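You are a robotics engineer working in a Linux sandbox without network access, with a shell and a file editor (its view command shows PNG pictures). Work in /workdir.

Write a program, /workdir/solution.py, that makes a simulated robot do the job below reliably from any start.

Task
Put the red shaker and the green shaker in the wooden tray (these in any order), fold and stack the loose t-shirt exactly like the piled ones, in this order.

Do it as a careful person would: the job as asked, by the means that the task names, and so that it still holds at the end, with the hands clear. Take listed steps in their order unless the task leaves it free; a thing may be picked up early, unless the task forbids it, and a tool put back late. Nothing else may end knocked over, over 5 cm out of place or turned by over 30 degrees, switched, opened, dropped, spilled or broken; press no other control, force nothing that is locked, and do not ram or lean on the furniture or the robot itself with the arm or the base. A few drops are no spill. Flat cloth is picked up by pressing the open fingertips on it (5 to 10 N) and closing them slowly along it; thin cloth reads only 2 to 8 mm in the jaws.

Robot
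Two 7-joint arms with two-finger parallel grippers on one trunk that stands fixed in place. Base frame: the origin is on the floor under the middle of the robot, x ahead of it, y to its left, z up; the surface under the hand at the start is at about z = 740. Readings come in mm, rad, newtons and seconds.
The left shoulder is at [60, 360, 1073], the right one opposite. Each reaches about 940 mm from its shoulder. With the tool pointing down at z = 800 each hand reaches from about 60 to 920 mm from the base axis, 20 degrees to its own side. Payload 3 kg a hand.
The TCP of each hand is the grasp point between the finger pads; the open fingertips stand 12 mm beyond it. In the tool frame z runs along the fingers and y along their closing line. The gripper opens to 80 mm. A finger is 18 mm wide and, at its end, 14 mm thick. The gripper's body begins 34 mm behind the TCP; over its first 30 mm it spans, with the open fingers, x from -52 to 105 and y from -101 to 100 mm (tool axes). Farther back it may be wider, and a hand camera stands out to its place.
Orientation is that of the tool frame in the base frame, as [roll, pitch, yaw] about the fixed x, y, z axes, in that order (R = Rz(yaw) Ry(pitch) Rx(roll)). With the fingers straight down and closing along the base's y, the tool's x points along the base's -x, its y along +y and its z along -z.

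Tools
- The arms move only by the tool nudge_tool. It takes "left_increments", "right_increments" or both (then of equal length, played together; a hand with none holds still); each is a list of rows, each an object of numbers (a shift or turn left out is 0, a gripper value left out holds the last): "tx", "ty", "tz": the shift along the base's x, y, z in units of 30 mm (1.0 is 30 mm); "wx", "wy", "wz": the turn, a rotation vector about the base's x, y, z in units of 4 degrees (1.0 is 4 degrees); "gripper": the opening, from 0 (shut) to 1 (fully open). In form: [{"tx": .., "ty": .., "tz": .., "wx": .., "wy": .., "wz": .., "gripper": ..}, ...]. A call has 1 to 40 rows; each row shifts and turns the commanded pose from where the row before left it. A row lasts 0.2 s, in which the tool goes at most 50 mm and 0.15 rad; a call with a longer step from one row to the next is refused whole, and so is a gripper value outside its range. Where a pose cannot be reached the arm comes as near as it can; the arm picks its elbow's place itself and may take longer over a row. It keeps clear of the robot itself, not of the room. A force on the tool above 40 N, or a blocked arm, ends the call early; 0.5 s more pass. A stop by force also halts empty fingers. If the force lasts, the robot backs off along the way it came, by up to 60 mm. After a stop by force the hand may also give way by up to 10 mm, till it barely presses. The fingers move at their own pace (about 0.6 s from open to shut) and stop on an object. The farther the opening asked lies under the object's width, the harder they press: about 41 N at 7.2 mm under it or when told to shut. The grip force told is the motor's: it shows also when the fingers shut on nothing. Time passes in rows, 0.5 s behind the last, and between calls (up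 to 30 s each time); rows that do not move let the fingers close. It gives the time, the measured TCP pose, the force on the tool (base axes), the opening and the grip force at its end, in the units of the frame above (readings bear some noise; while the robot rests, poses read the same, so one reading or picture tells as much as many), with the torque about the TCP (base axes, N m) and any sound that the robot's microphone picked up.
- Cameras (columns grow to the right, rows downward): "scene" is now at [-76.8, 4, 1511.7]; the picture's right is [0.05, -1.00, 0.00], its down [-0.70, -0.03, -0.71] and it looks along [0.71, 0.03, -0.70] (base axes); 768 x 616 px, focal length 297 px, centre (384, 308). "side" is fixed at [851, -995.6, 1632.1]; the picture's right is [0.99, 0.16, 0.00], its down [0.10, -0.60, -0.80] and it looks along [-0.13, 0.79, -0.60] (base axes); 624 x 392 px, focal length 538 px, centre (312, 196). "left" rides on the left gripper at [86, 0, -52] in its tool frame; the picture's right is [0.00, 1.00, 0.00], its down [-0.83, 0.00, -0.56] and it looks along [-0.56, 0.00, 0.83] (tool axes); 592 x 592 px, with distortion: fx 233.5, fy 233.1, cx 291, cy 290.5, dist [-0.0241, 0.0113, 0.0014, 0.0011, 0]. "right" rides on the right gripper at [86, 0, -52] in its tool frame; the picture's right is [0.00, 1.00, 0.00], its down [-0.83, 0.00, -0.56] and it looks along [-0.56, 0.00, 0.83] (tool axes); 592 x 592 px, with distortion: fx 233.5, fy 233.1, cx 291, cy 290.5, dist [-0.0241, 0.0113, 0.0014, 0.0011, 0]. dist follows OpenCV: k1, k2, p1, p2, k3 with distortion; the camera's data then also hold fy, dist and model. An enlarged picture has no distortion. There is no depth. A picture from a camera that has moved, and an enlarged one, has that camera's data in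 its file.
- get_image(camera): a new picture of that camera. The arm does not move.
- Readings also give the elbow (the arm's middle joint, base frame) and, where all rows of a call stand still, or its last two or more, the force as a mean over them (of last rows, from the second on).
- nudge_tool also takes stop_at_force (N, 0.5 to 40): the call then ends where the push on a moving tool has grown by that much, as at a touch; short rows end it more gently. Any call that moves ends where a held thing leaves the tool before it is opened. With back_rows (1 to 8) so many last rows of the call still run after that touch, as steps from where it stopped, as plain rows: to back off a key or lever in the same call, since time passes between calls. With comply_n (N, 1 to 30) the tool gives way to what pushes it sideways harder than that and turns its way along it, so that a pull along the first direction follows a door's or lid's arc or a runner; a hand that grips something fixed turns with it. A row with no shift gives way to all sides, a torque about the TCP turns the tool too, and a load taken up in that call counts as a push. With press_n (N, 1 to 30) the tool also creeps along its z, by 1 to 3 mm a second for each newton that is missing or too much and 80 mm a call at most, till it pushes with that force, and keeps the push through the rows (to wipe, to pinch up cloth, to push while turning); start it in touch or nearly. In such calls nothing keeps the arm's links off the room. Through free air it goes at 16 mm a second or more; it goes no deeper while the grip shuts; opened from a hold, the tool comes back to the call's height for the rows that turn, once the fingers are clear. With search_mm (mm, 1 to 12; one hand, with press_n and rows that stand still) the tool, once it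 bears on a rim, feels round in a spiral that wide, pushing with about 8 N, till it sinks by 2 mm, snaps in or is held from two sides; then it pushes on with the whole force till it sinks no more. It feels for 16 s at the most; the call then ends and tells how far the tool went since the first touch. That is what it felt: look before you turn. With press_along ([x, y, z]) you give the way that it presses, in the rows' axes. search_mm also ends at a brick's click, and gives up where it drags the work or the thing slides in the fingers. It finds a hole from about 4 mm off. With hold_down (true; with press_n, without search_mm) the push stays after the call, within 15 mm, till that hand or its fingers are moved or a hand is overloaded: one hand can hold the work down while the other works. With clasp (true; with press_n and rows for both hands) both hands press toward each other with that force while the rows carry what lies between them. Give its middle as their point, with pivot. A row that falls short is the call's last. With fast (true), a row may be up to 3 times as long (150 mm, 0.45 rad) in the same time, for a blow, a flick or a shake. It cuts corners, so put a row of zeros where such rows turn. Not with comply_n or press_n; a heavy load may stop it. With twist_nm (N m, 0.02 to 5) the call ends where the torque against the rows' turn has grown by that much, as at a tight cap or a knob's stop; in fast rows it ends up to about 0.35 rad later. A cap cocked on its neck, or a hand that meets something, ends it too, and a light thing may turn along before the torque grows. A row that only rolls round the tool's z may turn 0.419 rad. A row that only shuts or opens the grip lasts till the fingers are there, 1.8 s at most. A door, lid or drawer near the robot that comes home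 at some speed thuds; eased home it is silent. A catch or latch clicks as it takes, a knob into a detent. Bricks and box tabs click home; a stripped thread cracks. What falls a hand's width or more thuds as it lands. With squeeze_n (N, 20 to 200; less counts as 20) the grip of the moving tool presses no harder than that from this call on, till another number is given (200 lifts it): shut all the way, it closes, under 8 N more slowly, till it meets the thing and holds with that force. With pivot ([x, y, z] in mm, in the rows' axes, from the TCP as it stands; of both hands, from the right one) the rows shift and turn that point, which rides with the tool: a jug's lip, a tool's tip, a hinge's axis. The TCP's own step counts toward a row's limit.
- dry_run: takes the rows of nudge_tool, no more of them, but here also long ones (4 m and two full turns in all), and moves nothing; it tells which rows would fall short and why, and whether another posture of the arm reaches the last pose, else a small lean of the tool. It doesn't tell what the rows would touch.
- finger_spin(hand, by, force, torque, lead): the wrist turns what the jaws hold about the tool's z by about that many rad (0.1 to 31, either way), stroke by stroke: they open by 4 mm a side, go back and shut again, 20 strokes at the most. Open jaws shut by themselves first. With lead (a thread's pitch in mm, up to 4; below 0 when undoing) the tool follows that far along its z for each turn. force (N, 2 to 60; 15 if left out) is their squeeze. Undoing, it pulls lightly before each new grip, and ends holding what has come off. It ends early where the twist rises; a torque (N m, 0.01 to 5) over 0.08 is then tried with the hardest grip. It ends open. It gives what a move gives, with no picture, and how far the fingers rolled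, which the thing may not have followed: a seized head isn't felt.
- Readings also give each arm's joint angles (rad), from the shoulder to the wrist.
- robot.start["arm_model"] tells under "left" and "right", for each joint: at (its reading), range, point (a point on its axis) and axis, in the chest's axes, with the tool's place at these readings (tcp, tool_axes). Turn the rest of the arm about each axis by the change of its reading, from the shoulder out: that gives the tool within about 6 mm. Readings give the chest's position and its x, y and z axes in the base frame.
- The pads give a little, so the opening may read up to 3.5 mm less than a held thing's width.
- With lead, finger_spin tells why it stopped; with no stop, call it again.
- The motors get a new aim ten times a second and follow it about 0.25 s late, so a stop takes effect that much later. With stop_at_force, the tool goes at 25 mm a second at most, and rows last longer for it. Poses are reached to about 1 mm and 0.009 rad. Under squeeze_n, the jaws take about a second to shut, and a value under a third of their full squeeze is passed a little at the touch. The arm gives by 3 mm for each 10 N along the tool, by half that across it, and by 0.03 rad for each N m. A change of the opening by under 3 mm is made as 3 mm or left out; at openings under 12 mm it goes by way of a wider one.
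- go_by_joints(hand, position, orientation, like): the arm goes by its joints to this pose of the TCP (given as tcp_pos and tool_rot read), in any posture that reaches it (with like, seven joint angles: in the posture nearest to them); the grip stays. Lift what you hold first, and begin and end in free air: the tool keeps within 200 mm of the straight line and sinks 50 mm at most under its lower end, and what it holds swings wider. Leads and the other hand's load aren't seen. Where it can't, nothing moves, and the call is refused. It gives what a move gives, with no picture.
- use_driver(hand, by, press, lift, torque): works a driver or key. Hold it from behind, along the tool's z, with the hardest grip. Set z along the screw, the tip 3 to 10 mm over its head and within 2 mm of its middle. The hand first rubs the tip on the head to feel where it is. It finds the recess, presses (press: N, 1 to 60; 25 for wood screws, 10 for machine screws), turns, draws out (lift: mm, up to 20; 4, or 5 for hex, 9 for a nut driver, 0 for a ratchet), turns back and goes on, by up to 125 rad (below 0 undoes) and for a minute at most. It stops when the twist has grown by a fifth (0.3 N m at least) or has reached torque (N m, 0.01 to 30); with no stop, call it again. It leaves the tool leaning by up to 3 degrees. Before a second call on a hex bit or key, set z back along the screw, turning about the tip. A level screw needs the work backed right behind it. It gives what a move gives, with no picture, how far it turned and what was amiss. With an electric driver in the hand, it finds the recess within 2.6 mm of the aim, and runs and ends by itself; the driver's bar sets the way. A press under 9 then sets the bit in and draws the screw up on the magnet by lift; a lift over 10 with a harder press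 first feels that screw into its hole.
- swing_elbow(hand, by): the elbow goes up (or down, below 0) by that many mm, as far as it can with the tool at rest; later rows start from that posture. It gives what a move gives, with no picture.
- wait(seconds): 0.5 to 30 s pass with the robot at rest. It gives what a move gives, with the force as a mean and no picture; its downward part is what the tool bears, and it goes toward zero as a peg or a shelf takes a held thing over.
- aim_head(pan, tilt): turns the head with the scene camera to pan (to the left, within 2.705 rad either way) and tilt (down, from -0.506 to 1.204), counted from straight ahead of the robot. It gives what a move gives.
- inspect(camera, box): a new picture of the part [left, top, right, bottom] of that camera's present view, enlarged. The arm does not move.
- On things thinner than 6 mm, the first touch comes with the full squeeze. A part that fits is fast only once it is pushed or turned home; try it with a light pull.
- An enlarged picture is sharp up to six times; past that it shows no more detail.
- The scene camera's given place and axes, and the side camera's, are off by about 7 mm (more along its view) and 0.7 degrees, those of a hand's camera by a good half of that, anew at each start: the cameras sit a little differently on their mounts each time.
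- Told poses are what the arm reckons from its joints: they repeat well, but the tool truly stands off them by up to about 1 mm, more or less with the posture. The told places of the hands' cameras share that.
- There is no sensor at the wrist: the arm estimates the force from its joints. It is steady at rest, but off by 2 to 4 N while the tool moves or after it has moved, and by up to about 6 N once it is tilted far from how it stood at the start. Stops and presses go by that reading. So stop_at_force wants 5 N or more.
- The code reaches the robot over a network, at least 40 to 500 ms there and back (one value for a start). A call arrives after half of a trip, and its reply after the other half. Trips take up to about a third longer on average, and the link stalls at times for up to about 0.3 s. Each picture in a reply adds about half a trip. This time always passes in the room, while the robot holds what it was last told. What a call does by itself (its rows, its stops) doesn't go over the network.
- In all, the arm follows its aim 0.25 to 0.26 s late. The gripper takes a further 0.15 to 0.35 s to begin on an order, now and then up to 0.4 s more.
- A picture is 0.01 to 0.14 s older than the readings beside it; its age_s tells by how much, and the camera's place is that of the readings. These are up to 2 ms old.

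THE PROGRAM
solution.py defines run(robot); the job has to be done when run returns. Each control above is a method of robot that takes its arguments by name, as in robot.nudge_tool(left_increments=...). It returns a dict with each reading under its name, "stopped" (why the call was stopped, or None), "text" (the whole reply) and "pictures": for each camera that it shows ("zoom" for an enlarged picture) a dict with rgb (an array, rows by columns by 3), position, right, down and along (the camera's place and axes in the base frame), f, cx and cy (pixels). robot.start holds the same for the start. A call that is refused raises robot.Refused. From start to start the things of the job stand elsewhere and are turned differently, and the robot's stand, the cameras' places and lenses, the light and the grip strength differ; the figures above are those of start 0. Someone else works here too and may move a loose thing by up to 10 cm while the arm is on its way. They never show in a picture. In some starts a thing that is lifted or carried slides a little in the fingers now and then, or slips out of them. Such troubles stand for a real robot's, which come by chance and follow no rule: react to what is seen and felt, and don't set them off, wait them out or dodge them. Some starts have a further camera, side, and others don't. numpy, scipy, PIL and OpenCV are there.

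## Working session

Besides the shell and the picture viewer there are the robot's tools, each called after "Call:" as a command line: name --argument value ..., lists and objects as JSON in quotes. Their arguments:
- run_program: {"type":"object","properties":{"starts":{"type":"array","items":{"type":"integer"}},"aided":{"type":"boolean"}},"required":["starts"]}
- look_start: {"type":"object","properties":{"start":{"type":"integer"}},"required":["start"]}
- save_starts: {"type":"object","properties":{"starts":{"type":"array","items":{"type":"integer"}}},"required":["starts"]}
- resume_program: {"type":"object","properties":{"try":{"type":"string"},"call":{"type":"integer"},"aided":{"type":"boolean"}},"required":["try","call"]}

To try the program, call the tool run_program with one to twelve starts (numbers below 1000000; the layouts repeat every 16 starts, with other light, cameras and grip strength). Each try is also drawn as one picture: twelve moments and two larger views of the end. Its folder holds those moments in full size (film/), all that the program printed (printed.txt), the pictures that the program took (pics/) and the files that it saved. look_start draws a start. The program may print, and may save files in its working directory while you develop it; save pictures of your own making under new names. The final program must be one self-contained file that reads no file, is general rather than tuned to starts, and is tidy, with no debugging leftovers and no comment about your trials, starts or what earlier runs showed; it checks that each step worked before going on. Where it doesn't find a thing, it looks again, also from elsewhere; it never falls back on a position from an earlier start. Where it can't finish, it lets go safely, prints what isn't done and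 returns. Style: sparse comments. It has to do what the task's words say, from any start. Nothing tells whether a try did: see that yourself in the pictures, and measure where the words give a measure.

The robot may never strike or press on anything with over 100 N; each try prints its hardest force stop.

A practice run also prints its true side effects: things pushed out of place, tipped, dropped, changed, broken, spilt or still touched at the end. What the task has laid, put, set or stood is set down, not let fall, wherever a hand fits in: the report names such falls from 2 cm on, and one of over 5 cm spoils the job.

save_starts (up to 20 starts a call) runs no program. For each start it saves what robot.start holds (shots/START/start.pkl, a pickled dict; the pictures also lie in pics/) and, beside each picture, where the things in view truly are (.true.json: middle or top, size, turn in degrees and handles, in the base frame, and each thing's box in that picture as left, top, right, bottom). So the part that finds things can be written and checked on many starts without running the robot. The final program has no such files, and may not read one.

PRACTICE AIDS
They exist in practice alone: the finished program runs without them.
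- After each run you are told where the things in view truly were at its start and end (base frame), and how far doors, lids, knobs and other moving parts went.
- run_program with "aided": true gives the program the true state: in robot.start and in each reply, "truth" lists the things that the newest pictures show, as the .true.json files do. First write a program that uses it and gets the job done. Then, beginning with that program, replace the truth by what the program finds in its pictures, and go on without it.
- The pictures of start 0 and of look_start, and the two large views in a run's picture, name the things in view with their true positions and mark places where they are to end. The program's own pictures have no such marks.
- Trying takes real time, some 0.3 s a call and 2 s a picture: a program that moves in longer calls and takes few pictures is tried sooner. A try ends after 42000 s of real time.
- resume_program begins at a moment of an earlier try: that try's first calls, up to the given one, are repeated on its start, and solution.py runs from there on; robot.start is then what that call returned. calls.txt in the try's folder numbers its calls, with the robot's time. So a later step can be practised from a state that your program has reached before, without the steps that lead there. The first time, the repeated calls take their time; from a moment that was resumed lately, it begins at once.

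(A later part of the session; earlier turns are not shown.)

```bash
cd /workdir && cat dev/lg.sh; for s in 6 15; do echo "=== $s"; sed -n '/variant/,$p' runs/010_start$s/log.txt | grep -v "travel\|dry" | cut -c1-260; done
```

```text
#!/bin/bash
# log from the end of the shaker step on
f=/workdir/runs/$1/log.txt
if grep -q 'left over\|shakers failed' $f; then sed -n '/left over\|shakers failed/,$p' $f; else cat $f; fi | sed "s/'own_corners': //; s/'top_z': /top /; s/'lies_open': /open /; s/'neck': /N/; s/, /,/g; s/  */ /g; s/stopped in row.*as was asked.*/TOUCH/" | grep -v 'side {\|side None\|TOUCH' | cut -c1-${2:-200}
=== 6
[102.5|408] variant {'rounds': 6, 'tension': 14, 'apex': 35, 'drag2': 40, 'drag3': 25}
[102.5|410] p21 scene {'top_z': 812, 'own_corners': [[740, 190, 741], [706, 248, 741], [684, 284, 745], [788, 123, 741]], 'lies_open': 0.24, 'neck': [722, 312, 741]}
[106.4|421] p22 right {'top_z': 812, 'own_corners': [[740, 190, 741], [706, 248, 741], [684, 284, 745], [788, 123, 741]], 'lies_open': 0.24, 'neck': [722, 312, 741]}
[106.4|421] pile [ 594.17 -158.1 ] 0.07684843325713363 [98.52 89.05] 35.0 room -62.80408364047902 589.548903359482 size 183.10200952470043 221.03215230220707
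[109.8|432] p23 scene {'top_z': 812, 'own_corners': [[740, 190, 741], [706, 248, 741], [684, 284, 745], [788, 123, 741]], 'lies_open': 0.24, 'neck': [722, 312, 741]}
[109.8|433] fit any score 306 origin [698.37  82.6 ] angle 101 matched 0.19 area 39
[115.8|452] p24 left {'top_z': 812, 'own_corners': [[740, 190, 741], [706, 248, 741], [684, 284, 745], [788, 123, 741]], 'lies_open': 0.24, 'neck': [722, 312, 741]}
[115.8|452] tips [array([817.2 , 102.48]), array([734.82,  93.84]), array([640.61, 148.51]), array([611.89, 228.47]), array([682.97, 328.04]), array([753.39, 308.08])]
[121.3|530] left told [800.65 116.97 748.1   -3.46  -0.     0.  ] off [ 0.05 -0.17  7.3  -0.    0.   -0.  ] stopped in row 1 (left hand): the force on the tool changed by as much as was asked; the commanded pose now li []
[121.3|530] down l[801. 117. 755.] o49.9 f0 F[0.4 0.9 3.8]
[125.0|656] shut l[801. 117. 755.] o5.5 f44 F[-0.6  1.9  6.5] dz [np.float64(2.7)]
[132.0|894] p25 scene {'top_z': 912, 'own_corners': [[635, 336, 742], [609, 98, 742], [576, 149, 741], [616, 442, 888]], 'lies_open': 0.29, 'neck': [584, 317, 744]}
[132.0|894] ends [array([607.37, 112.23]), array([544.73, 154.9 ]), array([678.54, 182.93]), array([564.47, 332.74])]
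[138.7|1079] down r[607. 112. 759.] o45.8 f0 F[-1.3 -0.4  1.2]
[141.5|1169] shut r[608. 113. 755.] o4.6 f44 F[-1.3  0.2  7.5] dz [np.float64(2.3)]
[146.6|1329] left told [ 597.26  518.37 1142.1    -1.57    0.      0.  ] off [ -1.16 -29.67  -4.3    0.     0.01  -0.  ] stopped in row 2 (left hand): the force on the tool changed by as much as was asked; the commanded pose now li []
[146.6|1329] right told [ 597.26    8.37 1142.6     1.57    0.      0.  ] off [-1.06 28.23 -4.4   0.   -0.01 -0.01] stopped in row 2 (left hand): the force on the tool changed by as much as was asked; the commanded pose now li []
[146.6|1329] taut 434.0624184508917 346.49740473332537 [617.26 459.55 147.65] l[ 596.  489. 1138.] o5.3 f44 F[-0.3 -1.8  0. ] r[ 596.   37. 1138.] o4.6 f44 F[0.2 1.9 0. ]
[157.7|1578] p26 scene {'top_z': 778, 'own_corners': [[667, 253, 758], [504, 34, 741], [782, 154, 741], [496, 444, 754]], 'lies_open': 0.61, 'neck': [698, 400, 742]}
[157.7|1578] fit any score 739 origin [384.56 129.92] angle 41 matched 0.45 area 88
[157.7|1578] side 1 [0.43 0.   0.  ]
[157.7|1578] side -1 [0.99 0.   0.8 ]
[166.6|1622] down l[739. 319. 756.] o26.2 f0 F[0.8 1.9 1.1] r[509.  47. 759.] o26.2 f1 F[-0.3  0.3  2.8]
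[169.0|1694] shut l[740. 319. 754.] o1.9 f31 F[0.6 1.3 7.5] r[509.  47. 758.] o3.4 f44 F[-0.9  1.1  6.5] dz [np.float64(2.3), np.float64(4.9)]
[174.6|1839] stretched 356.27834980917874 -> 385.0 l[ 723.  415. 1122.] o1.9 f31 F[ 0.1  1.2 -0.2] r[ 723.   29. 1123.] o3.4 f44 F[-0.7  1.4  0.1]
[174.6|1842] p27 scene {'top_z': 1129, 'own_corners': [[702, 40, 873], [725, 17, 1113], [742, 324, 972], [691, 348, 795]], 'lies_open': 0.16, 'neck': [720, 435, 1021]}
[174.6|1842] fit hanging score 1151 origin [1000.43   21.41] angle 86 matched 0.74 area 109
[174.6|1842] hanging clean False print 578 [-106.98  278.17] holds [[400.4223551630376, -83.09189763118063], [16.450967001710424, -111.21614114924517]] beyond 20.644525351959597
[192.2|2229] p28 scene {'top_z': 776, 'own_corners': [[696, 27, 742], [465, 26, 759], [615, 325, 753], [765, 354, 755]], 'lies_open': 0.7, 'neck': [560, 434, 742]}
[192.2|2229] fit any score 831 origin [551.77  30.1 ] angle 89 matched 0.50 area 105
[192.2|2229] side 1 [0.05 0.38 0.  ]
[192.2|2229] side -1 [0.89 0.99 0.99]
[201.1|2268] down l[649. 415. 757.] o25.9 f0 F[0.1 1.3 0.8] r[639.  43. 758.] o26.4 f0 F[1.4 0.4 1.5]
[203.9|2344] shut l[649. 415. 754.] o2.9 f41 F[0.  0.6 6.7] r[639.  44. 755.] o2.9 f44 F[1.1 1.6 7.4] dz [np.float64(2.4), np.float64(2.6)]
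[209.1|2463] stretched 371.00050587894725 -> 385.00050587894725 l[ 708.  415. 1106.] o2.9 f40 F[ 0.9 -1.5  2.2] r[ 709.   29. 1107.] o2.9 f44 F[-1.   1.9 -0.8]
[209.1|2466] p29 scene {'top_z': 1105, 'own_corners': [[734, 11, 1059], [695, 24, 851], [676, 337, 774], [726, 354, 963]], 'lies_open': 0.17, 'neck': [701, 434, 1013]}
[209.1|2466] fit hanging score 1209 origin [998.41  15.69] angle 89 matched 0.87 area 115
[209.1|2466] hanging clean True print 0  holds [[401.11410768431506, -90.22113487671041], [16.209211046791346, -98.80076607522221]] beyond 29.481719555078776
[220.4|2649] p30 scene {'top_z': 770, 'own_corners': [[520, 13, 757], [711, 24, 742], [787, 344, 746], [609, 358, 749]], 'lies_open': 0.75, 'neck': [544, 437, 742]}
[220.4|2650] fit any score 1086 origin [572.83  17.58] angle 93 matched 0.61 area 112
[220.4|2650] side 1 [0.44 0.54 0.  ]
[220.4|2650] side -1 [1.   0.93 0.99]
[228.6|2683] down l[642. 415. 757.] o25.9 f0 F[0.3 1.1 0.9] r[661.  34. 758.] o25.7 f0 F[0.4 0.9 2.6]
[231.0|2740] shut l[642. 414. 754.] o1.9 f39 F[-1.9  2.1  6.3] r[661.  34. 755.] o1.9 f41 F[-2.   1.1  7.5] dz [np.float64(2.4), np.float64(2.6)]
[235.3|2823] stretched 380.1462558964793 -> 394.14625589647926 l[ 708.  419. 1106.] o1.9 f39 F[ 0.6 -2.1  0.4] r[ 708.   24. 1107.] o1.9 f42 F[-0.6  2.2 -0.5]
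[235.3|2826] p31 scene {'top_z': 1102, 'own_corners': [[693, 22, 864], [729, 17, 1053], [736, 343, 956], [665, 338, 778]], 'lies_open': 0.14, 'neck': [706, 437, 1005]}
[235.3|2826] fit hanging score 1291 origin [1006.27   15.03] angle 89 matched 0.85 area 113
[235.3|2826] hanging clean True print 525 [-82.72 276.1 ] holds [[405.1384439828301, -87.19168753714814], [11.012267367940524, -91.17012242310464]] beyond 36.22315558188651
[241.5|2950] laid l[670. 419. 761.] o1.9 f40 F[-1.2 -0.4  0.4] r[669.  26. 761.] o1.9 f41 F[-1.9  1.3  1.2]
[248.0|3012] p32 scene {'top_z': 763, 'own_corners': [[551, 23, 742], [647, 23, 742], [533, 347, 751], [624, 321, 741]], 'lies_open': 0.53, 'neck': [581, 439, 742]}
[248.0|3012] fit strip score 1295 origin [584.56  15.6 ] angle 89 matched 0.98 area 79
[248.0|3012] widths [(10, -100, 91), (65, -95, 94), (120, -94, 96), (175, -93, 97), (230, -92, 95), (285, -91, 91), (340, -93, 90)] print [269.37 -12.9 ] beyond 13.909311247646393
[251.4|3022] p33 left {'top_z': 763, 'own_corners': [[551, 23, 742], [647, 23, 742], [533, 347, 751], [624, 321, 741]], 'lies_open': 0.53, 'neck': [581, 439, 742]}
[265.4|3093] down l[668. 215. 762.] o32.2 f0 F[0.2 0.8 1.4] r[506. 219. 763.] o31.7 f0 F[0.4 0.1 0.7]
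[272.0|3309] shut l[665. 215. 758.] o2.6 f9 F[-0.7 -0.3  7.6] r[508. 219. 757.] o6.0 f16 F[-1.8  0.9  6.8] dz [np.float64(4.2), np.float64(3.4)]
[275.8|3560] p34 scene {'top_z': 1000, 'own_corners': [[509, 305, 796], [673, 310, 786], [627, 336, 780], [540, 333, 821]], 'lies_open': 0.14, 'neck': [530, 356, 769]}
[275.8|3571] p35 side {'top_z': 1000, 'own_corners': [[507, 318, 794], [671, 313, 784], [623, 351, 779], [538, 344, 821]], 'lies_open': 0.14, 'neck': [526, 375, 771]}
[279.8|3869] halved l[696.  84. 767.] o2.6 f8 F[-0.1 -0.5  1.3] r[539.  53. 768.] o4.8 f44 F[-0.6  2.7  0.6]
[288.3|3979] p36 scene {'top_z': 794, 'own_corners': [[510, 220, 751], [679, 247, 741], [641, 273, 741], [552, 209, 750]], 'lies_open': 0.33, 'neck': [548, 270, 744]}
[288.3|3979] fit packet score 329 origin [ 646.15 -152.21] angle 100 matched 0.55 area 49
[288.3|3979] widths [(218, -119, 89), (273, -140, 92), (328, -149, 97)] print [271.84 -31.87] beyond 60.69530826399397
[293.0|3993] p37 left {'top_z': 794, 'own_corners': [[510, 220, 751], [679, 247, 741], [641, 273, 741], [552, 209, 750]], 'lies_open': 0.33, 'neck': [548, 270, 744]}
[295.6|4000] fold edge 208.28243230668653 -20.61817665199591
[301.9|4028] down r[627.  67. 764.] o39.8 f0 F[-0.5  0.7  2. ]
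[304.5|4105] shut r[628.  68. 758.] o2.9 f44 F[-0.4 -0.4  6.2] dz [np.float64(5.4)]
[310.7|4258] over pile r[ 758. -146. 1023.] o2.9 f44 F[-0.1  0.9  0.5]
[310.7|4261] p38 scene {'top_z': 1027, 'own_corners': [[714, -173, 779], [736, -169, 793], [749, -188, 779], [747, -79, 773]], 'lies_open': 0.13, 'neck': [788, -116, 797]}
[310.7|4266] p39 side {'top_z': 1028, 'own_corners': [[715, -172, 780], [736, -168, 793], [749, -185, 778], [736, -57, 775]], 'lies_open': 0.14, 'neck': [786, -114, 797]}
[314.6|4375] on pile [ 500.59 -165.31] r[ 500. -165.  801.] o2.9 f44 F[2.9 0.7 4.5]
[318.7|4519] done
[321.9|4530] p40 scene {'top_z': 834, 'own_corners': [[693, -178, 783], [685, -198, 788], [721, -215, 784], [695, -37, 741]], 'lies_open': 0.29, 'neck': [697, -119, 783]}
[327.3|4546] p41 right {'top_z': 834, 'own_corners': [[693, -178, 783], [685, -198, 788], [721, -215, 784], [695, -37, 741]], 'lies_open': 0.29, 'neck': [697, -119, 783]}
[330.1|4555] p42 scene {'top_z': 834, 'own_corners': [[693, -178, 783], [685, -198, 788], [721, -215, 784], [695, -37, 741]], 'lies_open': 0.29, 'neck': [697, -119, 783]}
[330.1|4557] p43 side {'top_z': 834, 'own_corners': [[693, -178, 783], [685, -198, 788], [721, -215, 784], [695, -37, 741]], 'lies_open': 0.29, 'neck': [697, -119, 783]}
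[330.1|4558] p44 side {'top_z': 834, 'own_corners': [[693, -178, 783], [685, -198, 788], [721, -215, 784], [695, -37, 741]], 'lies_open': 0.29, 'neck': [697, -119, 783]}
[330.1|4558] [{'name': 'yellow t-shirt', 'centre': [618.0, -149.0, 795.0], 'corners': [[503.0, -119.0, 787.0], [524.0, -218.0, 788.0], [708.0, -248.0, 776.0], [704.0, -25.0, 755.0]], 'top_z': 834.0, 'own_corners': [[693.0, -178.0, 783.0], [685.0, -198.0, 788.0
=== 15
[110.0|357] variant {'rounds': 6, 'speed': 100, 'opening': 32, 'opening2': 40, 'edge': 26}
[110.0|360] p23 scene {'top_z': 813, 'own_corners': [[558, 26, 741], [521, 82, 741], [497, 116, 745], [610, -38, 741]], 'lies_open': 0.24, 'neck': [533, 146, 741]}
[113.6|369] p24 right {'top_z': 813, 'own_corners': [[558, 26, 741], [521, 82, 741], [497, 116, 745], [610, -38, 741]], 'lies_open': 0.24, 'neck': [533, 146, 741]}
[113.6|369] pile [ 447.19 -401.56] 0.08880932785524978 [98.39 90.04] 34.0 room -304.3394152531258 350.8673470078843 size 185.08903503831064 220.78209007370248
[116.5|378] p25 scene {'top_z': 813, 'own_corners': [[558, 26, 741], [521, 82, 741], [497, 116, 745], [610, -38, 741]], 'lies_open': 0.24, 'neck': [533, 146, 741]}
[116.5|379] fit any score 301 origin [ 279.16 -126.72] angle 50 matched 0.18 area 37
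[123.8|399] p26 left {'top_z': 813, 'own_corners': [[558, 26, 741], [521, 82, 741], [497, 116, 745], [610, -38, 741]], 'lies_open': 0.24, 'neck': [533, 146, 741]}
[123.8|399] tips [array([638.49, -59.18]), array([564.21, -71.27]), array([461.66, -28.71]), array([427.57,  57.21]), array([493.75, 159.89]), array([561.45, 146.28])]
[130.6|477] left told [622.13 -44.46 748.4   -3.77  -0.     0.  ] off [ 0.37 -0.44  5.3  -0.   -0.    0.  ] stopped in row 1 (left hand): the force on the tool changed by as much as was asked; the commanded pose now li []
[130.6|477] down l[622. -45. 754.] o50.0 f0 F[-0.6  0.6  0.9]
[135.5|632] shut l[622. -46. 753.] o5.0 f37 F[-0.3 -1.9  7. ] dz [np.float64(0.8)]
[143.2|914] p27 scene {'top_z': 911, 'own_corners': [[457, 113, 742], [498, -139, 742], [412, -105, 741], [465, 201, 885]], 'lies_open': 0.39, 'neck': [380, 112, 742]}
[143.2|915] ends [array([ 492.88, -127.73]), array([ 379.7 , -101.05]), array([ 402.96, -101.41]), array([369.73, 114.26])]
[149.5|1126] down r[ 493. -128.  758.] o45.7 f0 F[ 0.5 -2.2  1.1]
[156.4|1385] shut r[ 493. -127.  754.] o4.3 f9 F[-0.3  0.3  7.4] dz [np.float64(0.9)]
[162.5|1597] left told [ 446.65  278.26 1142.4    -1.57    0.      0.  ] off [ -1.15 -14.76  -4.7    0.    -0.01  -0.  ] stopped in row 2 (right hand): the force on the tool changed by as much as was asked; the commanded pose now l []
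[162.5|1597] right told [ 446.65 -231.74 1142.6     1.57    0.      0.  ] off [-1.25 16.14 -2.4  -0.    0.   -0.  ] stopped in row 2 (right hand): the force on the tool changed by as much as was asked; the commanded pose now l []
[162.5|1597] taut 459.9244691951862 349.20013129368385 [466.65 220.87 144.79] l[ 446.  264. 1138.] o4.6 f37 F[-0.5 -2.2 -1.5] r[ 445. -216. 1140.] o4.1 f8 F[1.8 1.4 0.2]
[173.7|1856] p28 scene {'top_z': 777, 'own_corners': [[526, 23, 759], [349, -206, 753], [632, -63, 741], [353, 229, 754]], 'lies_open': 0.59, 'neck': [535, 179, 742]}
[173.7|1856] fit any score 772 origin [ 235.78 -103.18] angle 43 matched 0.47 area 85
[173.7|1856] side 1 [0.27 0.   0.  ]
[173.7|1856] side -1 [0.99 0.09 0.97]
[182.7|1894] down l[583.  98. 758.] o31.6 f0 F[-0.6 -0.2  0.6] r[ 355. -190.  758.] o32.1 f0 F[ 0.4 -1.7  1.1]
[185.1|1959] shut l[584.  98. 755.] o2.0 f37 F[-1.2  1.6  7.7] r[ 356. -190.  755.] o3.4 f37 F[-0.3 -0.2  6.7] dz [np.float64(2.2), np.float64(2.0)]
[191.1|2135] stretched 366.7733280370325 -> 385.0 l[ 697.  249. 1119.] o1.9 f37 F[-0.4 -1.9 -1.2] r[ 697. -136. 1121.] o3.4 f37 F[ 0.8  1.4 -0.5]
[191.1|2148] p29 scene {'top_z': 1128, 'own_corners': [[680, -122, 851], [698, -150, 1120], [719, 152, 976], [668, 198, 793]], 'lies_open': 0.15, 'neck': [702, 271, 1019]}
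[191.1|2148] fit hanging score 578 origin [1017.07 -149.99] angle 90 matched 0.46 area 114
[191.1|2148] hanging clean False print 451 [-109.87  280.87] holds [[398.9868565684337, -90.73763972337629], [13.99591474354964, -93.37860787705239]] beyond 44.43108699970638
[198.8|2360] left told [307.35 247.87 797.4   -1.57   0.     0.  ] off [-0.05 -0.07 -7.7  -0.01  0.   -0.  ]  ['w 5 (row 5: joint 4 at its end (1 is at the shoulder); short by 4.0 mm and 0.0 rad)']
[198.8|2360] right told [ 307.35 -136.13  797.6     1.57    0.      0.  ] off [ 0.25  0.13 -1.6   0.   -0.   -0.01]  []
[200.1|2372] left told [304.05 247.87 831.4   -1.57   0.     0.  ] off [  3.35   0.23 -39.    -0.01   0.    -0.  ]  ['w 1 (row 1: joint 4 at its end (1 is at the shoulder); short by 39.0 mm and 0.0 rad)']
[200.1|2372] right told [ 304.05 -136.13  831.6     1.57    0.      0.  ] off [ 0.05 -0.27 -0.6   0.   -0.    0.  ]  []
[201.2|2376] left told [307.4  248.1  831.6   -1.57   0.    -0.  ] off [  0.    0.2 -38.2   0.    0.    0. ]  ['w 1 (row 1: joint 4 at its end (1 is at the shoulder); short by 38.0 mm and 0.0 rad)']
[201.2|2376] right told [ 304.1  -136.4   857.33    1.58   -0.      0.  ] off [-0.9  -0.4   0.17  0.   -0.    0.  ]  []
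< truncated lines 118-119 >
...   0.  ] off [ 0.65 -0.4  -0.28 -0.    0.   -0.  ]  []
[203.3|2383] left told [307.4  248.17 832.2   -1.57   0.    -0.  ] off [  0.     0.03 -38.9    0.     0.     0.  ]  ['w 1 (row 1: joint 4 at its end (1 is at the shoulder); short by 39.0 mm and 0.0 rad)']
[203.3|2383] right told [ 304.23 -136.8   883.53    1.57   -0.      0.  ] off [ 0.17 -0.1   0.17  0.   -0.    0.  ]  []
[204.4|2387] left told [308.08 258.83 838.56  -1.52   0.    -0.  ] off [ -0.58 -10.33 -45.26  -0.05   0.    -0.  ]  ['w 1 (row 1: joint 4 at its end (1 is at the shoulder); short by 47.0 mm and 0.052 rad)']
[204.4|2387] right told [ 305.08 -150.78  898.83    1.53   -0.      0.  ] off [ 0.12  0.78 -0.03 -0.    0.   -0.  ]  []
[205.5|2391] left told [308.5  264.4  832.02  -1.5    0.    -0.  ] off [ -1.   -16.   -38.82  -0.07   0.    -0.  ]  ['w 1 (row 1: joint 4 at its end (1 is at the shoulder); short by 42.0 mm and 0.07 rad)']
[205.5|2391] right told [ 306.1  -167.67  911.15    1.47    0.      0.  ] off [-0.2  -0.03 -0.15 -0.01  0.   -0.  ]  []
[206.5|2395] left told [308.71 267.53 828.01  -1.49   0.    -0.  ] off [ -1.21 -18.93 -34.81  -0.08   0.     0.  ]  ['w 1 (row 1: joint 4 at its end (1 is at the shoulder); short by 40.0 mm and 0.087 rad)']
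[206.5|2395] right told [ 306.95 -186.73  922.25    1.4     0.      0.  ] off [ 0.15  0.03  0.25  0.    0.   -0.  ]  []
[207.6|2398] left told [309.12 274.09 831.83  -1.46   0.    -0.  ] off [ -1.72 -25.69 -38.53  -0.11   0.    -0.  ]  ['w 1 (row 1: joint 4 at its end (1 is at the shoulder); short by 46.0 mm and 0.122 rad)']
[207.6|2398] right told [ 308.38 -210.36  935.27    1.32    0.      0.  ] off [-0.08 -0.24  0.63  0.    0.    0.  ]  []
[208.7|2402] left told [309.11 275.01 828.66  -1.45   0.    -0.  ] off [ -1.71 -26.61 -35.36  -0.12   0.    -0.  ]  ['w 1 (row 1: joint 4 at its end (1 is at the shoulder); short by 44.0 mm and 0.122 rad)']
[208.7|2402] right told [ 309.56 -233.35  947.49    1.25    0.      0.  ] off [-0.06 -0.15 -0.79 -0.   -0.    0.  ]  []
[209.7|2405] left told [309.16 275.78 826.34  -1.45   0.    -0.  ] off [ -1.66 -27.38 -33.04  -0.12   0.    -0.  ]  ['w 1 (row 1: joint 4 at its end (1 is at the shoulder); short by 43.0 mm and 0.122 rad)']
[209.7|2405] right told [ 310.75 -255.75  957.82    1.17    0.      0.  ] off [-0.65  0.35 -0.02  0.    0.   -0.  ]  []
[210.8|2409] left told [309.54 280.35 829.06  -1.43   0.    -0.  ] off [ -2.14 -31.95 -35.76  -0.14   0.     0.  ]  ['w 1 (row 1: joint 4 at its end (1 is at the shoulder); short by 48.0 mm and 0.14 rad)']
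[210.8|2409] right told [ 311.6  -280.55  970.06    1.09    0.     -0.  ] off [ 0.5  -0.15  0.04  0.   -0.01  0.  ]  []
[211.9|2413] left told [309.45 280.35 826.98  -1.43   0.    -0.  ] off [ -2.05 -31.95 -33.68  -0.14   0.    -0.  ]  ['w 1 (row 1: joint 4 at its end (1 is at the shoulder); short by 47.0 mm and 0.14 rad)']
[211.9|2413] right told [ 313.45 -304.81  981.68    1.     -0.      0.  ] off [ 0.05 -0.59 -0.18  0.    0.01 -0.  ]  []
[213.0|2417] left told [309.45 280.36 825.36  -1.43   0.    -0.  ] off [ -2.05 -32.06 -32.06  -0.14   0.    -0.  ]  ['w 1 (row 1: joint 4 at its end (1 is at the shoulder); short by 45.0 mm and 0.14 rad)']
[213.0|2417] right told [ 314.81 -328.77  992.65    0.93    0.      0.  ] off [-0.01  0.77  0.45 -0.   -0.   -0.  ]  []
[214.1|2420] left told [309.45 280.27 824.06  -1.43   0.    -0.  ] off [ -2.15 -31.87 -30.76  -0.14   0.    -0.  ]  ['w 1 (row 1: joint 4 at its end (1 is at the shoulder); short by 44.0 mm and 0.14 rad)']
[214.1|2420] right told [ 316.08 -350.99 1003.88    0.85    0.      0.  ] off [-0.38 -0.21 -0.38 -0.01 -0.   -0.  ]  []
[215.1|2423] left told [309.36 280.36 823.    -1.43   0.    -0.  ] off [ -2.06 -32.06 -29.6   -0.14   0.    -0.  ]  ['w 1 (row 1: joint 4 at its end (1 is at the shoulder); short by 44.0 mm and 0.14 rad)']
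[215.1|2423] right told [ 317.   -373.82 1014.09    0.76   -0.     -0.  ] off [ 0.4  -0.48  0.11  0.   -0.    0.  ]  []
[215.1|2426] p30 scene {'top_z': 772, 'own_corners': [[574, -129, 742], [305, -140, 747], [463, 154, 750], [637, 194, 741]], 'lies_open': 0.75, 'neck': [413, 274, 742]}
[215.1|2427] fit any score 816 origin [ 436.7  -134.02] angle 93 matched 0.49 area 109
[215.1|2427] side 1 [0.14 0.75 0.01]
[215.1|2427] side -1 [0.66 0.95 0.91]
[224.1|2478] down l[506. 256. 759.] o32.0 f0 F[-0.5 -0.5 -0.4] r[ 520. -116.  758.] o30.4 f0 F[-0.3 -1.7  0. ]
[231.0|2662] shut l[507. 256. 756.] o3.1 f37 F[ 0.3 -2.3  7.4] r[ 521. -116.  755.] o4.5 f10 F[-0.2 -0.2  6.7] dz [np.float64(2.5), np.float64(2.7)]
[235.7|2764] stretched 375.3488150151918 -> 385.3488150151918 l[ 682.  249. 1105.] o3.1 f37 F[ 1.  -2.2 -1.6] r[ 682. -137. 1105.] o4.4 f10 F[ 2.6 -0.4 -0.8]
[235.7|2772] p31 scene {'top_z': 1108, 'own_corners': [[694, -152, 1056], [665, -150, 852], [657, 168, 770], [704, 190, 975]], 'lies_open': 0.14, 'neck': [681, 267, 1012]}
[235.7|2772] fit hanging score 1252 origin [1005.26 -150.38] angle 89 matched 0.88 area 112
[235.7|2772] hanging clean True print 0  holds [[399.8545981371363, -86.05010537717979], [14.527440570473123, -90.13555213468936]] beyond 19.486747645856763
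[243.3|2923] left told [304.05 248.04 831.4   -1.57   0.     0.  ] off [  2.85   1.16 -39.1   -0.01  -0.    -0.  ]  ['w 6 (row 6: joint 4 at its end (1 is at the shoulder); short by 34.0 mm and 0.0 rad)']
[243.3|2923] right told [ 304.05 -136.31  831.6     1.57    0.      0.  ] off [-1.55 -0.69 -4.7  -0.   -0.    0.  ]  []
[244.4|2926] left told [306.9  249.2  831.53  -1.58  -0.    -0.  ] off [ -0.2   -0.1  -39.03   0.     0.     0.  ]  ['w 1 (row 1: joint 4 at its end (1 is at the shoulder); short by 39.0 mm and 0.0 rad)']
[244.4|2926] right told [ 302.5  -137.    854.6     1.57   -0.      0.  ] off [ 0.1  0.1  0.6 -0.   0.  -0. ]  []
[245.6|2931] left told [306.8  249.15 831.63  -1.58  -0.    -0.  ] off [ -0.1   -0.15 -39.13   0.     0.     0.  ]  ['w 1 (row 1: joint 4 at its end (1 is at the shoulder); short by 39.0 mm and 0.0 rad)']
[245.6|2931] right told [ 302.55 -136.95  868.75    1.57   -0.      0.  ] off [-0.15  0.05 -0.15 -0.    0.   -0.  ]  []
[246.7|2934] left told [306.77 249.07 831.67  -1.58  -0.    -0.  ] off [ -0.07  -0.07 -39.17   0.     0.     0.  ]  ['w 1 (row 1: joint 4 at its end (1 is at the shoulder); short by 39.0 mm and 0.0 rad)']
[246.7|2934] right told [ 302.43 -136.93  882.4     1.57   -0.      0.  ] off [-0.03  0.03  0.5  -0.    0.   -0.  ]  []
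[247.8|2937] left told [307.47 259.7  838.03  -1.53  -0.    -0.  ] off [ -0.77 -10.5  -45.63  -0.05  -0.    -0.  ]  ['w 1 (row 1: joint 4 at its end (1 is at the shoulder); short by 47.0 mm and 0.052 rad)']
[247.8|2937] right told [ 303.27 -150.96  898.3     1.52   -0.      0.  ] off [ 0.03  0.06 -0.4   0.   -0.    0.  ]  []
[248.9|2940] left told [307.8  265.15 831.35  -1.5   -0.    -0.  ] off [ -1.1  -16.05 -38.85  -0.07  -0.    -0.  ]  ['w 1 (row 1: joint 4 at its end (1 is at the shoulder); short by 42.0 mm and 0.07 rad)']
[248.9|2940] right told [ 304.35 -168.47  910.47    1.46   -0.      0.  ] off [-0.45  0.17 -0.27 -0.    0.    0.  ]  []
[250.0|2944] left told [308.   268.25 827.45  -1.49  -0.    -0.  ] off [ -1.3  -19.05 -35.05  -0.09  -0.    -0.  ]  ['w 1 (row 1: joint 4 at its end (1 is at the shoulder); short by 40.0 mm and 0.087 rad)']
[250.0|2944] right told [ 305.12 -187.29  921.61    1.4    -0.      0.  ] off [ 0.48  0.09  0.09  0.   -0.   -0.  ]  []
[251.1|2948] left told [308.42 274.71 831.19  -1.46  -0.    -0.  ] off [ -1.52 -25.81 -38.69  -0.11  -0.    -0.  ]  ['w 1 (row 1: joint 4 at its end (1 is at the shoulder); short by 46.0 mm and 0.122 rad)']
[251.1|2948] right told [ 306.98 -210.83  934.63    1.32   -0.      0.  ] off [ 0.22 -0.67 -0.43  0.   -0.01  0.  ]  []
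[252.3|2951] left told [308.65 275.53 827.99  -1.46  -0.    -0.  ] off [ -1.85 -26.73 -35.49  -0.12  -0.    -0.  ]  ['w 1 (row 1: joint 4 at its end (1 is at the shoulder); short by 44.0 mm and 0.122 rad)']
[252.3|2951] right told [ 308.5  -234.16  946.08    1.24   -0.01    0.  ] off [-0.2  -0.04 -0.38  0.    0.    0.  ]  []
[253.5|2955] left told [308.61 276.19 825.65  -1.45  -0.    -0.  ] off [ -2.01 -27.29 -33.05  -0.12  -0.    -0.  ]  ['w 1 (row 1: joint 4 at its end (1 is at the shoulder); short by 43.0 mm and 0.122 rad)']
[253.5|2955] right told [ 309.61 -256.39  956.96    1.17   -0.      0.  ] off [-0.31  0.39  1.04 -0.   -0.   -0.  ]  []
[254.5|2958] left told [308.48 276.84 823.98  -1.45  -0.    -0.  ] off [ -1.88 -27.84 -31.48  -0.13  -0.    -0.  ]  ['w 1 (row 1: joint 4 at its end (1 is at the shoulder); short by 42.0 mm and 0.122 rad)']
[254.5|2958] right told [ 310.64 -277.95  968.7     1.09   -0.      0.  ] off [ 0.16 -0.25 -0.   -0.   -0.    0.  ]  []
[255.6|2962] left told [308.74 280.92 826.28  -1.43  -0.    -0.  ] off [ -2.14 -32.02 -33.78  -0.14  -0.    -0.  ]  ['w 1 (row 1: joint 4 at its end (1 is at the shoulder); short by 47.0 mm and 0.14 rad)']
[255.6|2962] right told [ 312.26 -302.64  980.45    1.01   -0.      0.  ] off [ 0.74 -0.06  0.55  0.   -0.   -0.  ]  []
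[256.9|2966] left told [308.73 280.82 824.65  -1.43  -0.    -0.  ] off [ -2.13 -31.92 -32.15  -0.14  -0.    -0.  ]  ['w 1 (row 1: joint 4 at its end (1 is at the shoulder); short by 45.0 mm and 0.14 rad)']
[256.9|2966] right told [ 314.33 -326.38  992.2     0.93   -0.01    0.  ] off [-0.33 -0.12 -0.5   0.    0.   -0.  ]  []
[257.9|2969] left told [308.73 280.82 823.34  -1.43  -0.    -0.  ] off [ -2.23 -31.92 -30.74  -0.14  -0.    -0.  ]  ['w 1 (row 1: joint 4 at its end (1 is at the shoulder); short by 44.0 mm and 0.14 rad)']
[257.9|2969] right told [ 315.35 -349.64 1002.62    0.85   -0.     -0.  ] off [-0.65  0.14 -0.12 -0.   -0.    0.  ]  []
[259.0|2972] left told [308.64 280.82 822.36  -1.43  -0.    -0.  ] off [ -2.04 -31.92 -29.76  -0.14  -0.    -0.  ]  ['w 1 (row 1: joint 4 at its end (1 is at the shoulder); short by 44.0 mm and 0.14 rad)']
[259.0|2972] right told [ 316.09 -372.27 1013.18    0.77   -0.      0.  ] off [1.01 0.27 0.32 0.   0.   0.  ]  []
[259.0|2975] p32 scene {'top_z': 764, 'own_corners': [[370, -152, 752], [544, -157, 745], [642, 173, 747], [452, 190, 753]], 'lies_open': 0.75, 'neck': [402, 267, 742]}
[259.0|2976] fit any score 983 origin [ 414.5  -149.39] angle 92 matched 0.55 area 108
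[259.0|2976] side 1 [0.37 0.55 0.  ]
[259.0|2976] side -1 [0.83 0.94 0.99]
[267.8|3015] down l[494. 243. 758.] o32.1 f0 F[ 0.  -0.8 -0.6] r[ 502. -136.  758.] o30.4 f0 F[ 0.5 -1.5  1.7]
[270.3|3063] shut l[495. 242. 755.] o2.9 f37 F[1.  0.4 7.7] r[ 503. -135.  756.] o2.0 f36 F[ 0.9 -1.5  6.7] dz [np.float64(2.4), np.float64(3.2)]
[275.0|3161] stretched 378.0404511394216 -> 388.0404511394216 l[ 682.  250. 1105.] o2.9 f37 F[ 1.3 -3.1 -1.2] r[ 682. -139. 1105.] o2.0 f37 F[ 0.8  0.4 -0.4]
[275.0|3169] p33 scene {'top_z': 1108, 'own_corners': [[702, -98, 856], [697, -139, 1033], [711, 189, 954], [633, 180, 795]], 'lies_open': 0.21, 'neck': [682, 274, 1012]}
[275.0|3169] fit hanging score 902 origin [1004.15 -145.12] angle 89 matched 0.58 area 111
[275.0|3169] hanging clean True print 505 [-76.65 274.91] holds [[397.14018653992264, -81.62369567949918], [9.217808716287827, -91.19555569429663]] beyond 30.17728007149334
[285.9|3444] laid l[648. 251. 763.] o2.9 f37 F[ 0.2 -1.6  0.2] r[ 647. -139.  762.] o2.0 f37 F[ 1.5 -2.   0.5]
[292.6|3532] p34 scene {'top_z': 773, 'own_corners': [[553, -103, 742], [591, -142, 742], [519, 186, 755], [548, 175, 741]], 'lies_open': 0.57, 'neck': [574, 288, 742]}
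[292.6|3532] fit strip score 1088 origin [ 568.88 -141.88] angle 90 matched 0.85 area 83
[292.6|3532] widths [(10, -91, 86), (65, -92, 95), (120, -94, 108), (175, -95, 114), (230, -96, 110), (285, -96, 104), (340, -98, 97)] print [260.31 -23.08] beyond 22.42514403280748
[299.2|3553] p35 left {'top_z': 773, 'own_corners': [[553, -103, 742], [591, -142, 742], [519, 186, 755], [548, 175, 741]], 'lies_open': 0.57, 'neck': [574, 288, 742]}
[313.0|3611] down l[644.  59. 762.] o40.0 f0 F[ 0.2  0.3 -0.6] r[479.  60. 762.] o40.0 f0 F[-1.4 -1.6  0.2]
[319.9|3834] shut l[642.  58. 757.] o3.9 f8 F[0.1 0.7 7.2] r[481.  61. 757.] o4.1 f37 F[ 0.  -2.9  7.5] dz [np.float64(3.2), np.float64(3.4)]
[324.3|3977] p36 scene {'top_z': 1005, 'own_corners': [[386, 184, 817], [445, 183, 797], [403, 210, 841], [347, 181, 827]], 'lies_open': 0.15, 'neck': [403, 243, 757]}
[324.3|3990] p37 side {'top_z': 1005, 'own_corners': [[386, 185, 817], [445, 185, 797], [402, 212, 841], [347, 181, 827]], 'lies_open': 0.15, 'neck': [403, 247, 758]}
[329.4|4096] halved l[547. -33. 767.] o3.8 f8 F[-0.9  0.3 -1.2] r[387. -65. 769.] o3.9 f37 F[ 0.1  0.3 -0.5]
[338.1|4188] p38 scene {'top_z': 786, 'own_corners': [[403, 81, 747], [463, 83, 742], [438, 86, 762], [369, 78, 744]], 'lies_open': 0.34, 'neck': [419, 163, 742]}
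[338.1|4188] fit packet score 394 origin [ 528.39 -264.61] angle 101 matched 0.60 area 48
[338.1|4188] widths [(219, -90, 129), (274, -93, 133), (329, -94, 156)] print [267.62 -22.6 ] beyond 65.79135576007711
[343.4|4203] p39 left {'top_z': 786, 'own_corners': [[403, 81, 747], [463, 83, 742], [438, 86, 762], [369, 78, 744]], 'lies_open': 0.34, 'neck': [419, 163, 742]}
[347.2|4212] fold edge 228.2199521006128 18.911454586581378
[353.1|4244] down r[464. -32. 764.] o39.9 f0 F[ 0.1 -0.2  0.4]
[355.8|4333] shut r[465. -31. 760.] o5.8 f38 F[-0.8 -1.   6.4] dz [np.float64(7.1)]
[362.9|4570] over pile r[ 576. -391. 1002.] o5.3 f37 F[ 1.  -2.2  0.7]
[362.9|4584] p40 scene {'top_z': 1008, 'own_corners': [[610, -383, 850], [560, -400, 823], [597, -389, 862], [552, -325, 813]], 'lies_open': 0.14, 'neck': [589, -399, 784]}
[362.9|4602] p41 side {'top_z': 1008, 'own_corners': [[608, -383, 849], [559, -400, 824], [595, -389, 862], [553, -323, 814]], 'lies_open': 0.14, 'neck': [584, -397, 784]}
[367.7|4748] on pile [ 363.63 -409.  ] r[ 365. -411.  802.] o5.3 f36 F[ 6.3 -1.9 11.8]
[374.7|4970] done
[383.9|5006] p42 scene {'top_z': 832, 'own_corners': [[487, -395, 824], [487, -417, 805], [472, -402, 821], [483, -327, 793]], 'lies_open': 0.26, 'neck': [530, -391, 785]}
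[388.2|5019] p43 right {'top_z': 832, 'own_corners': [[487, -395, 824], [487, -417, 805], [472, -402, 821], [483, -327, 793]], 'lies_open': 0.26, 'neck': [530, -391, 785]}
[390.7|5027] p44 scene {'top_z': 832, 'own_corners': [[487, -395, 824], [487, -417, 805], [472, -402, 821], [483, -327, 793]], 'lies_open': 0.26, 'neck': [530, -391, 785]}
[390.7|5030] p45 side {'top_z': 832, 'own_corners': [[487, -395, 824], [487, -417, 805], [472, -402, 821], [483, -327, 793]], 'lies_open': 0.26, 'neck': [530, -391, 785]}
[390.7|5032] p46 side {'top_z': 832, 'own_corners': [[487, -395, 824], [487, -417, 805], [472, -402, 821], [483, -327, 793]], 'lies_open': 0.26, 'neck': [530, -391, 785]}
[390.7|5032] [{'name': 'yellow t-shirt', 'centre': [434.0, -394.0, 800.0], 'corners': [[354.0, -319.0, 781.0], [377.0, -486.0, 795.0], [530.0, -466.0, 812.0], [499.0, -287.0, 780.0]], 'top_z': 832.0, 'own_corners': [[487.0, -395.0, 824.0], [487.0, -417.0, 805.
```

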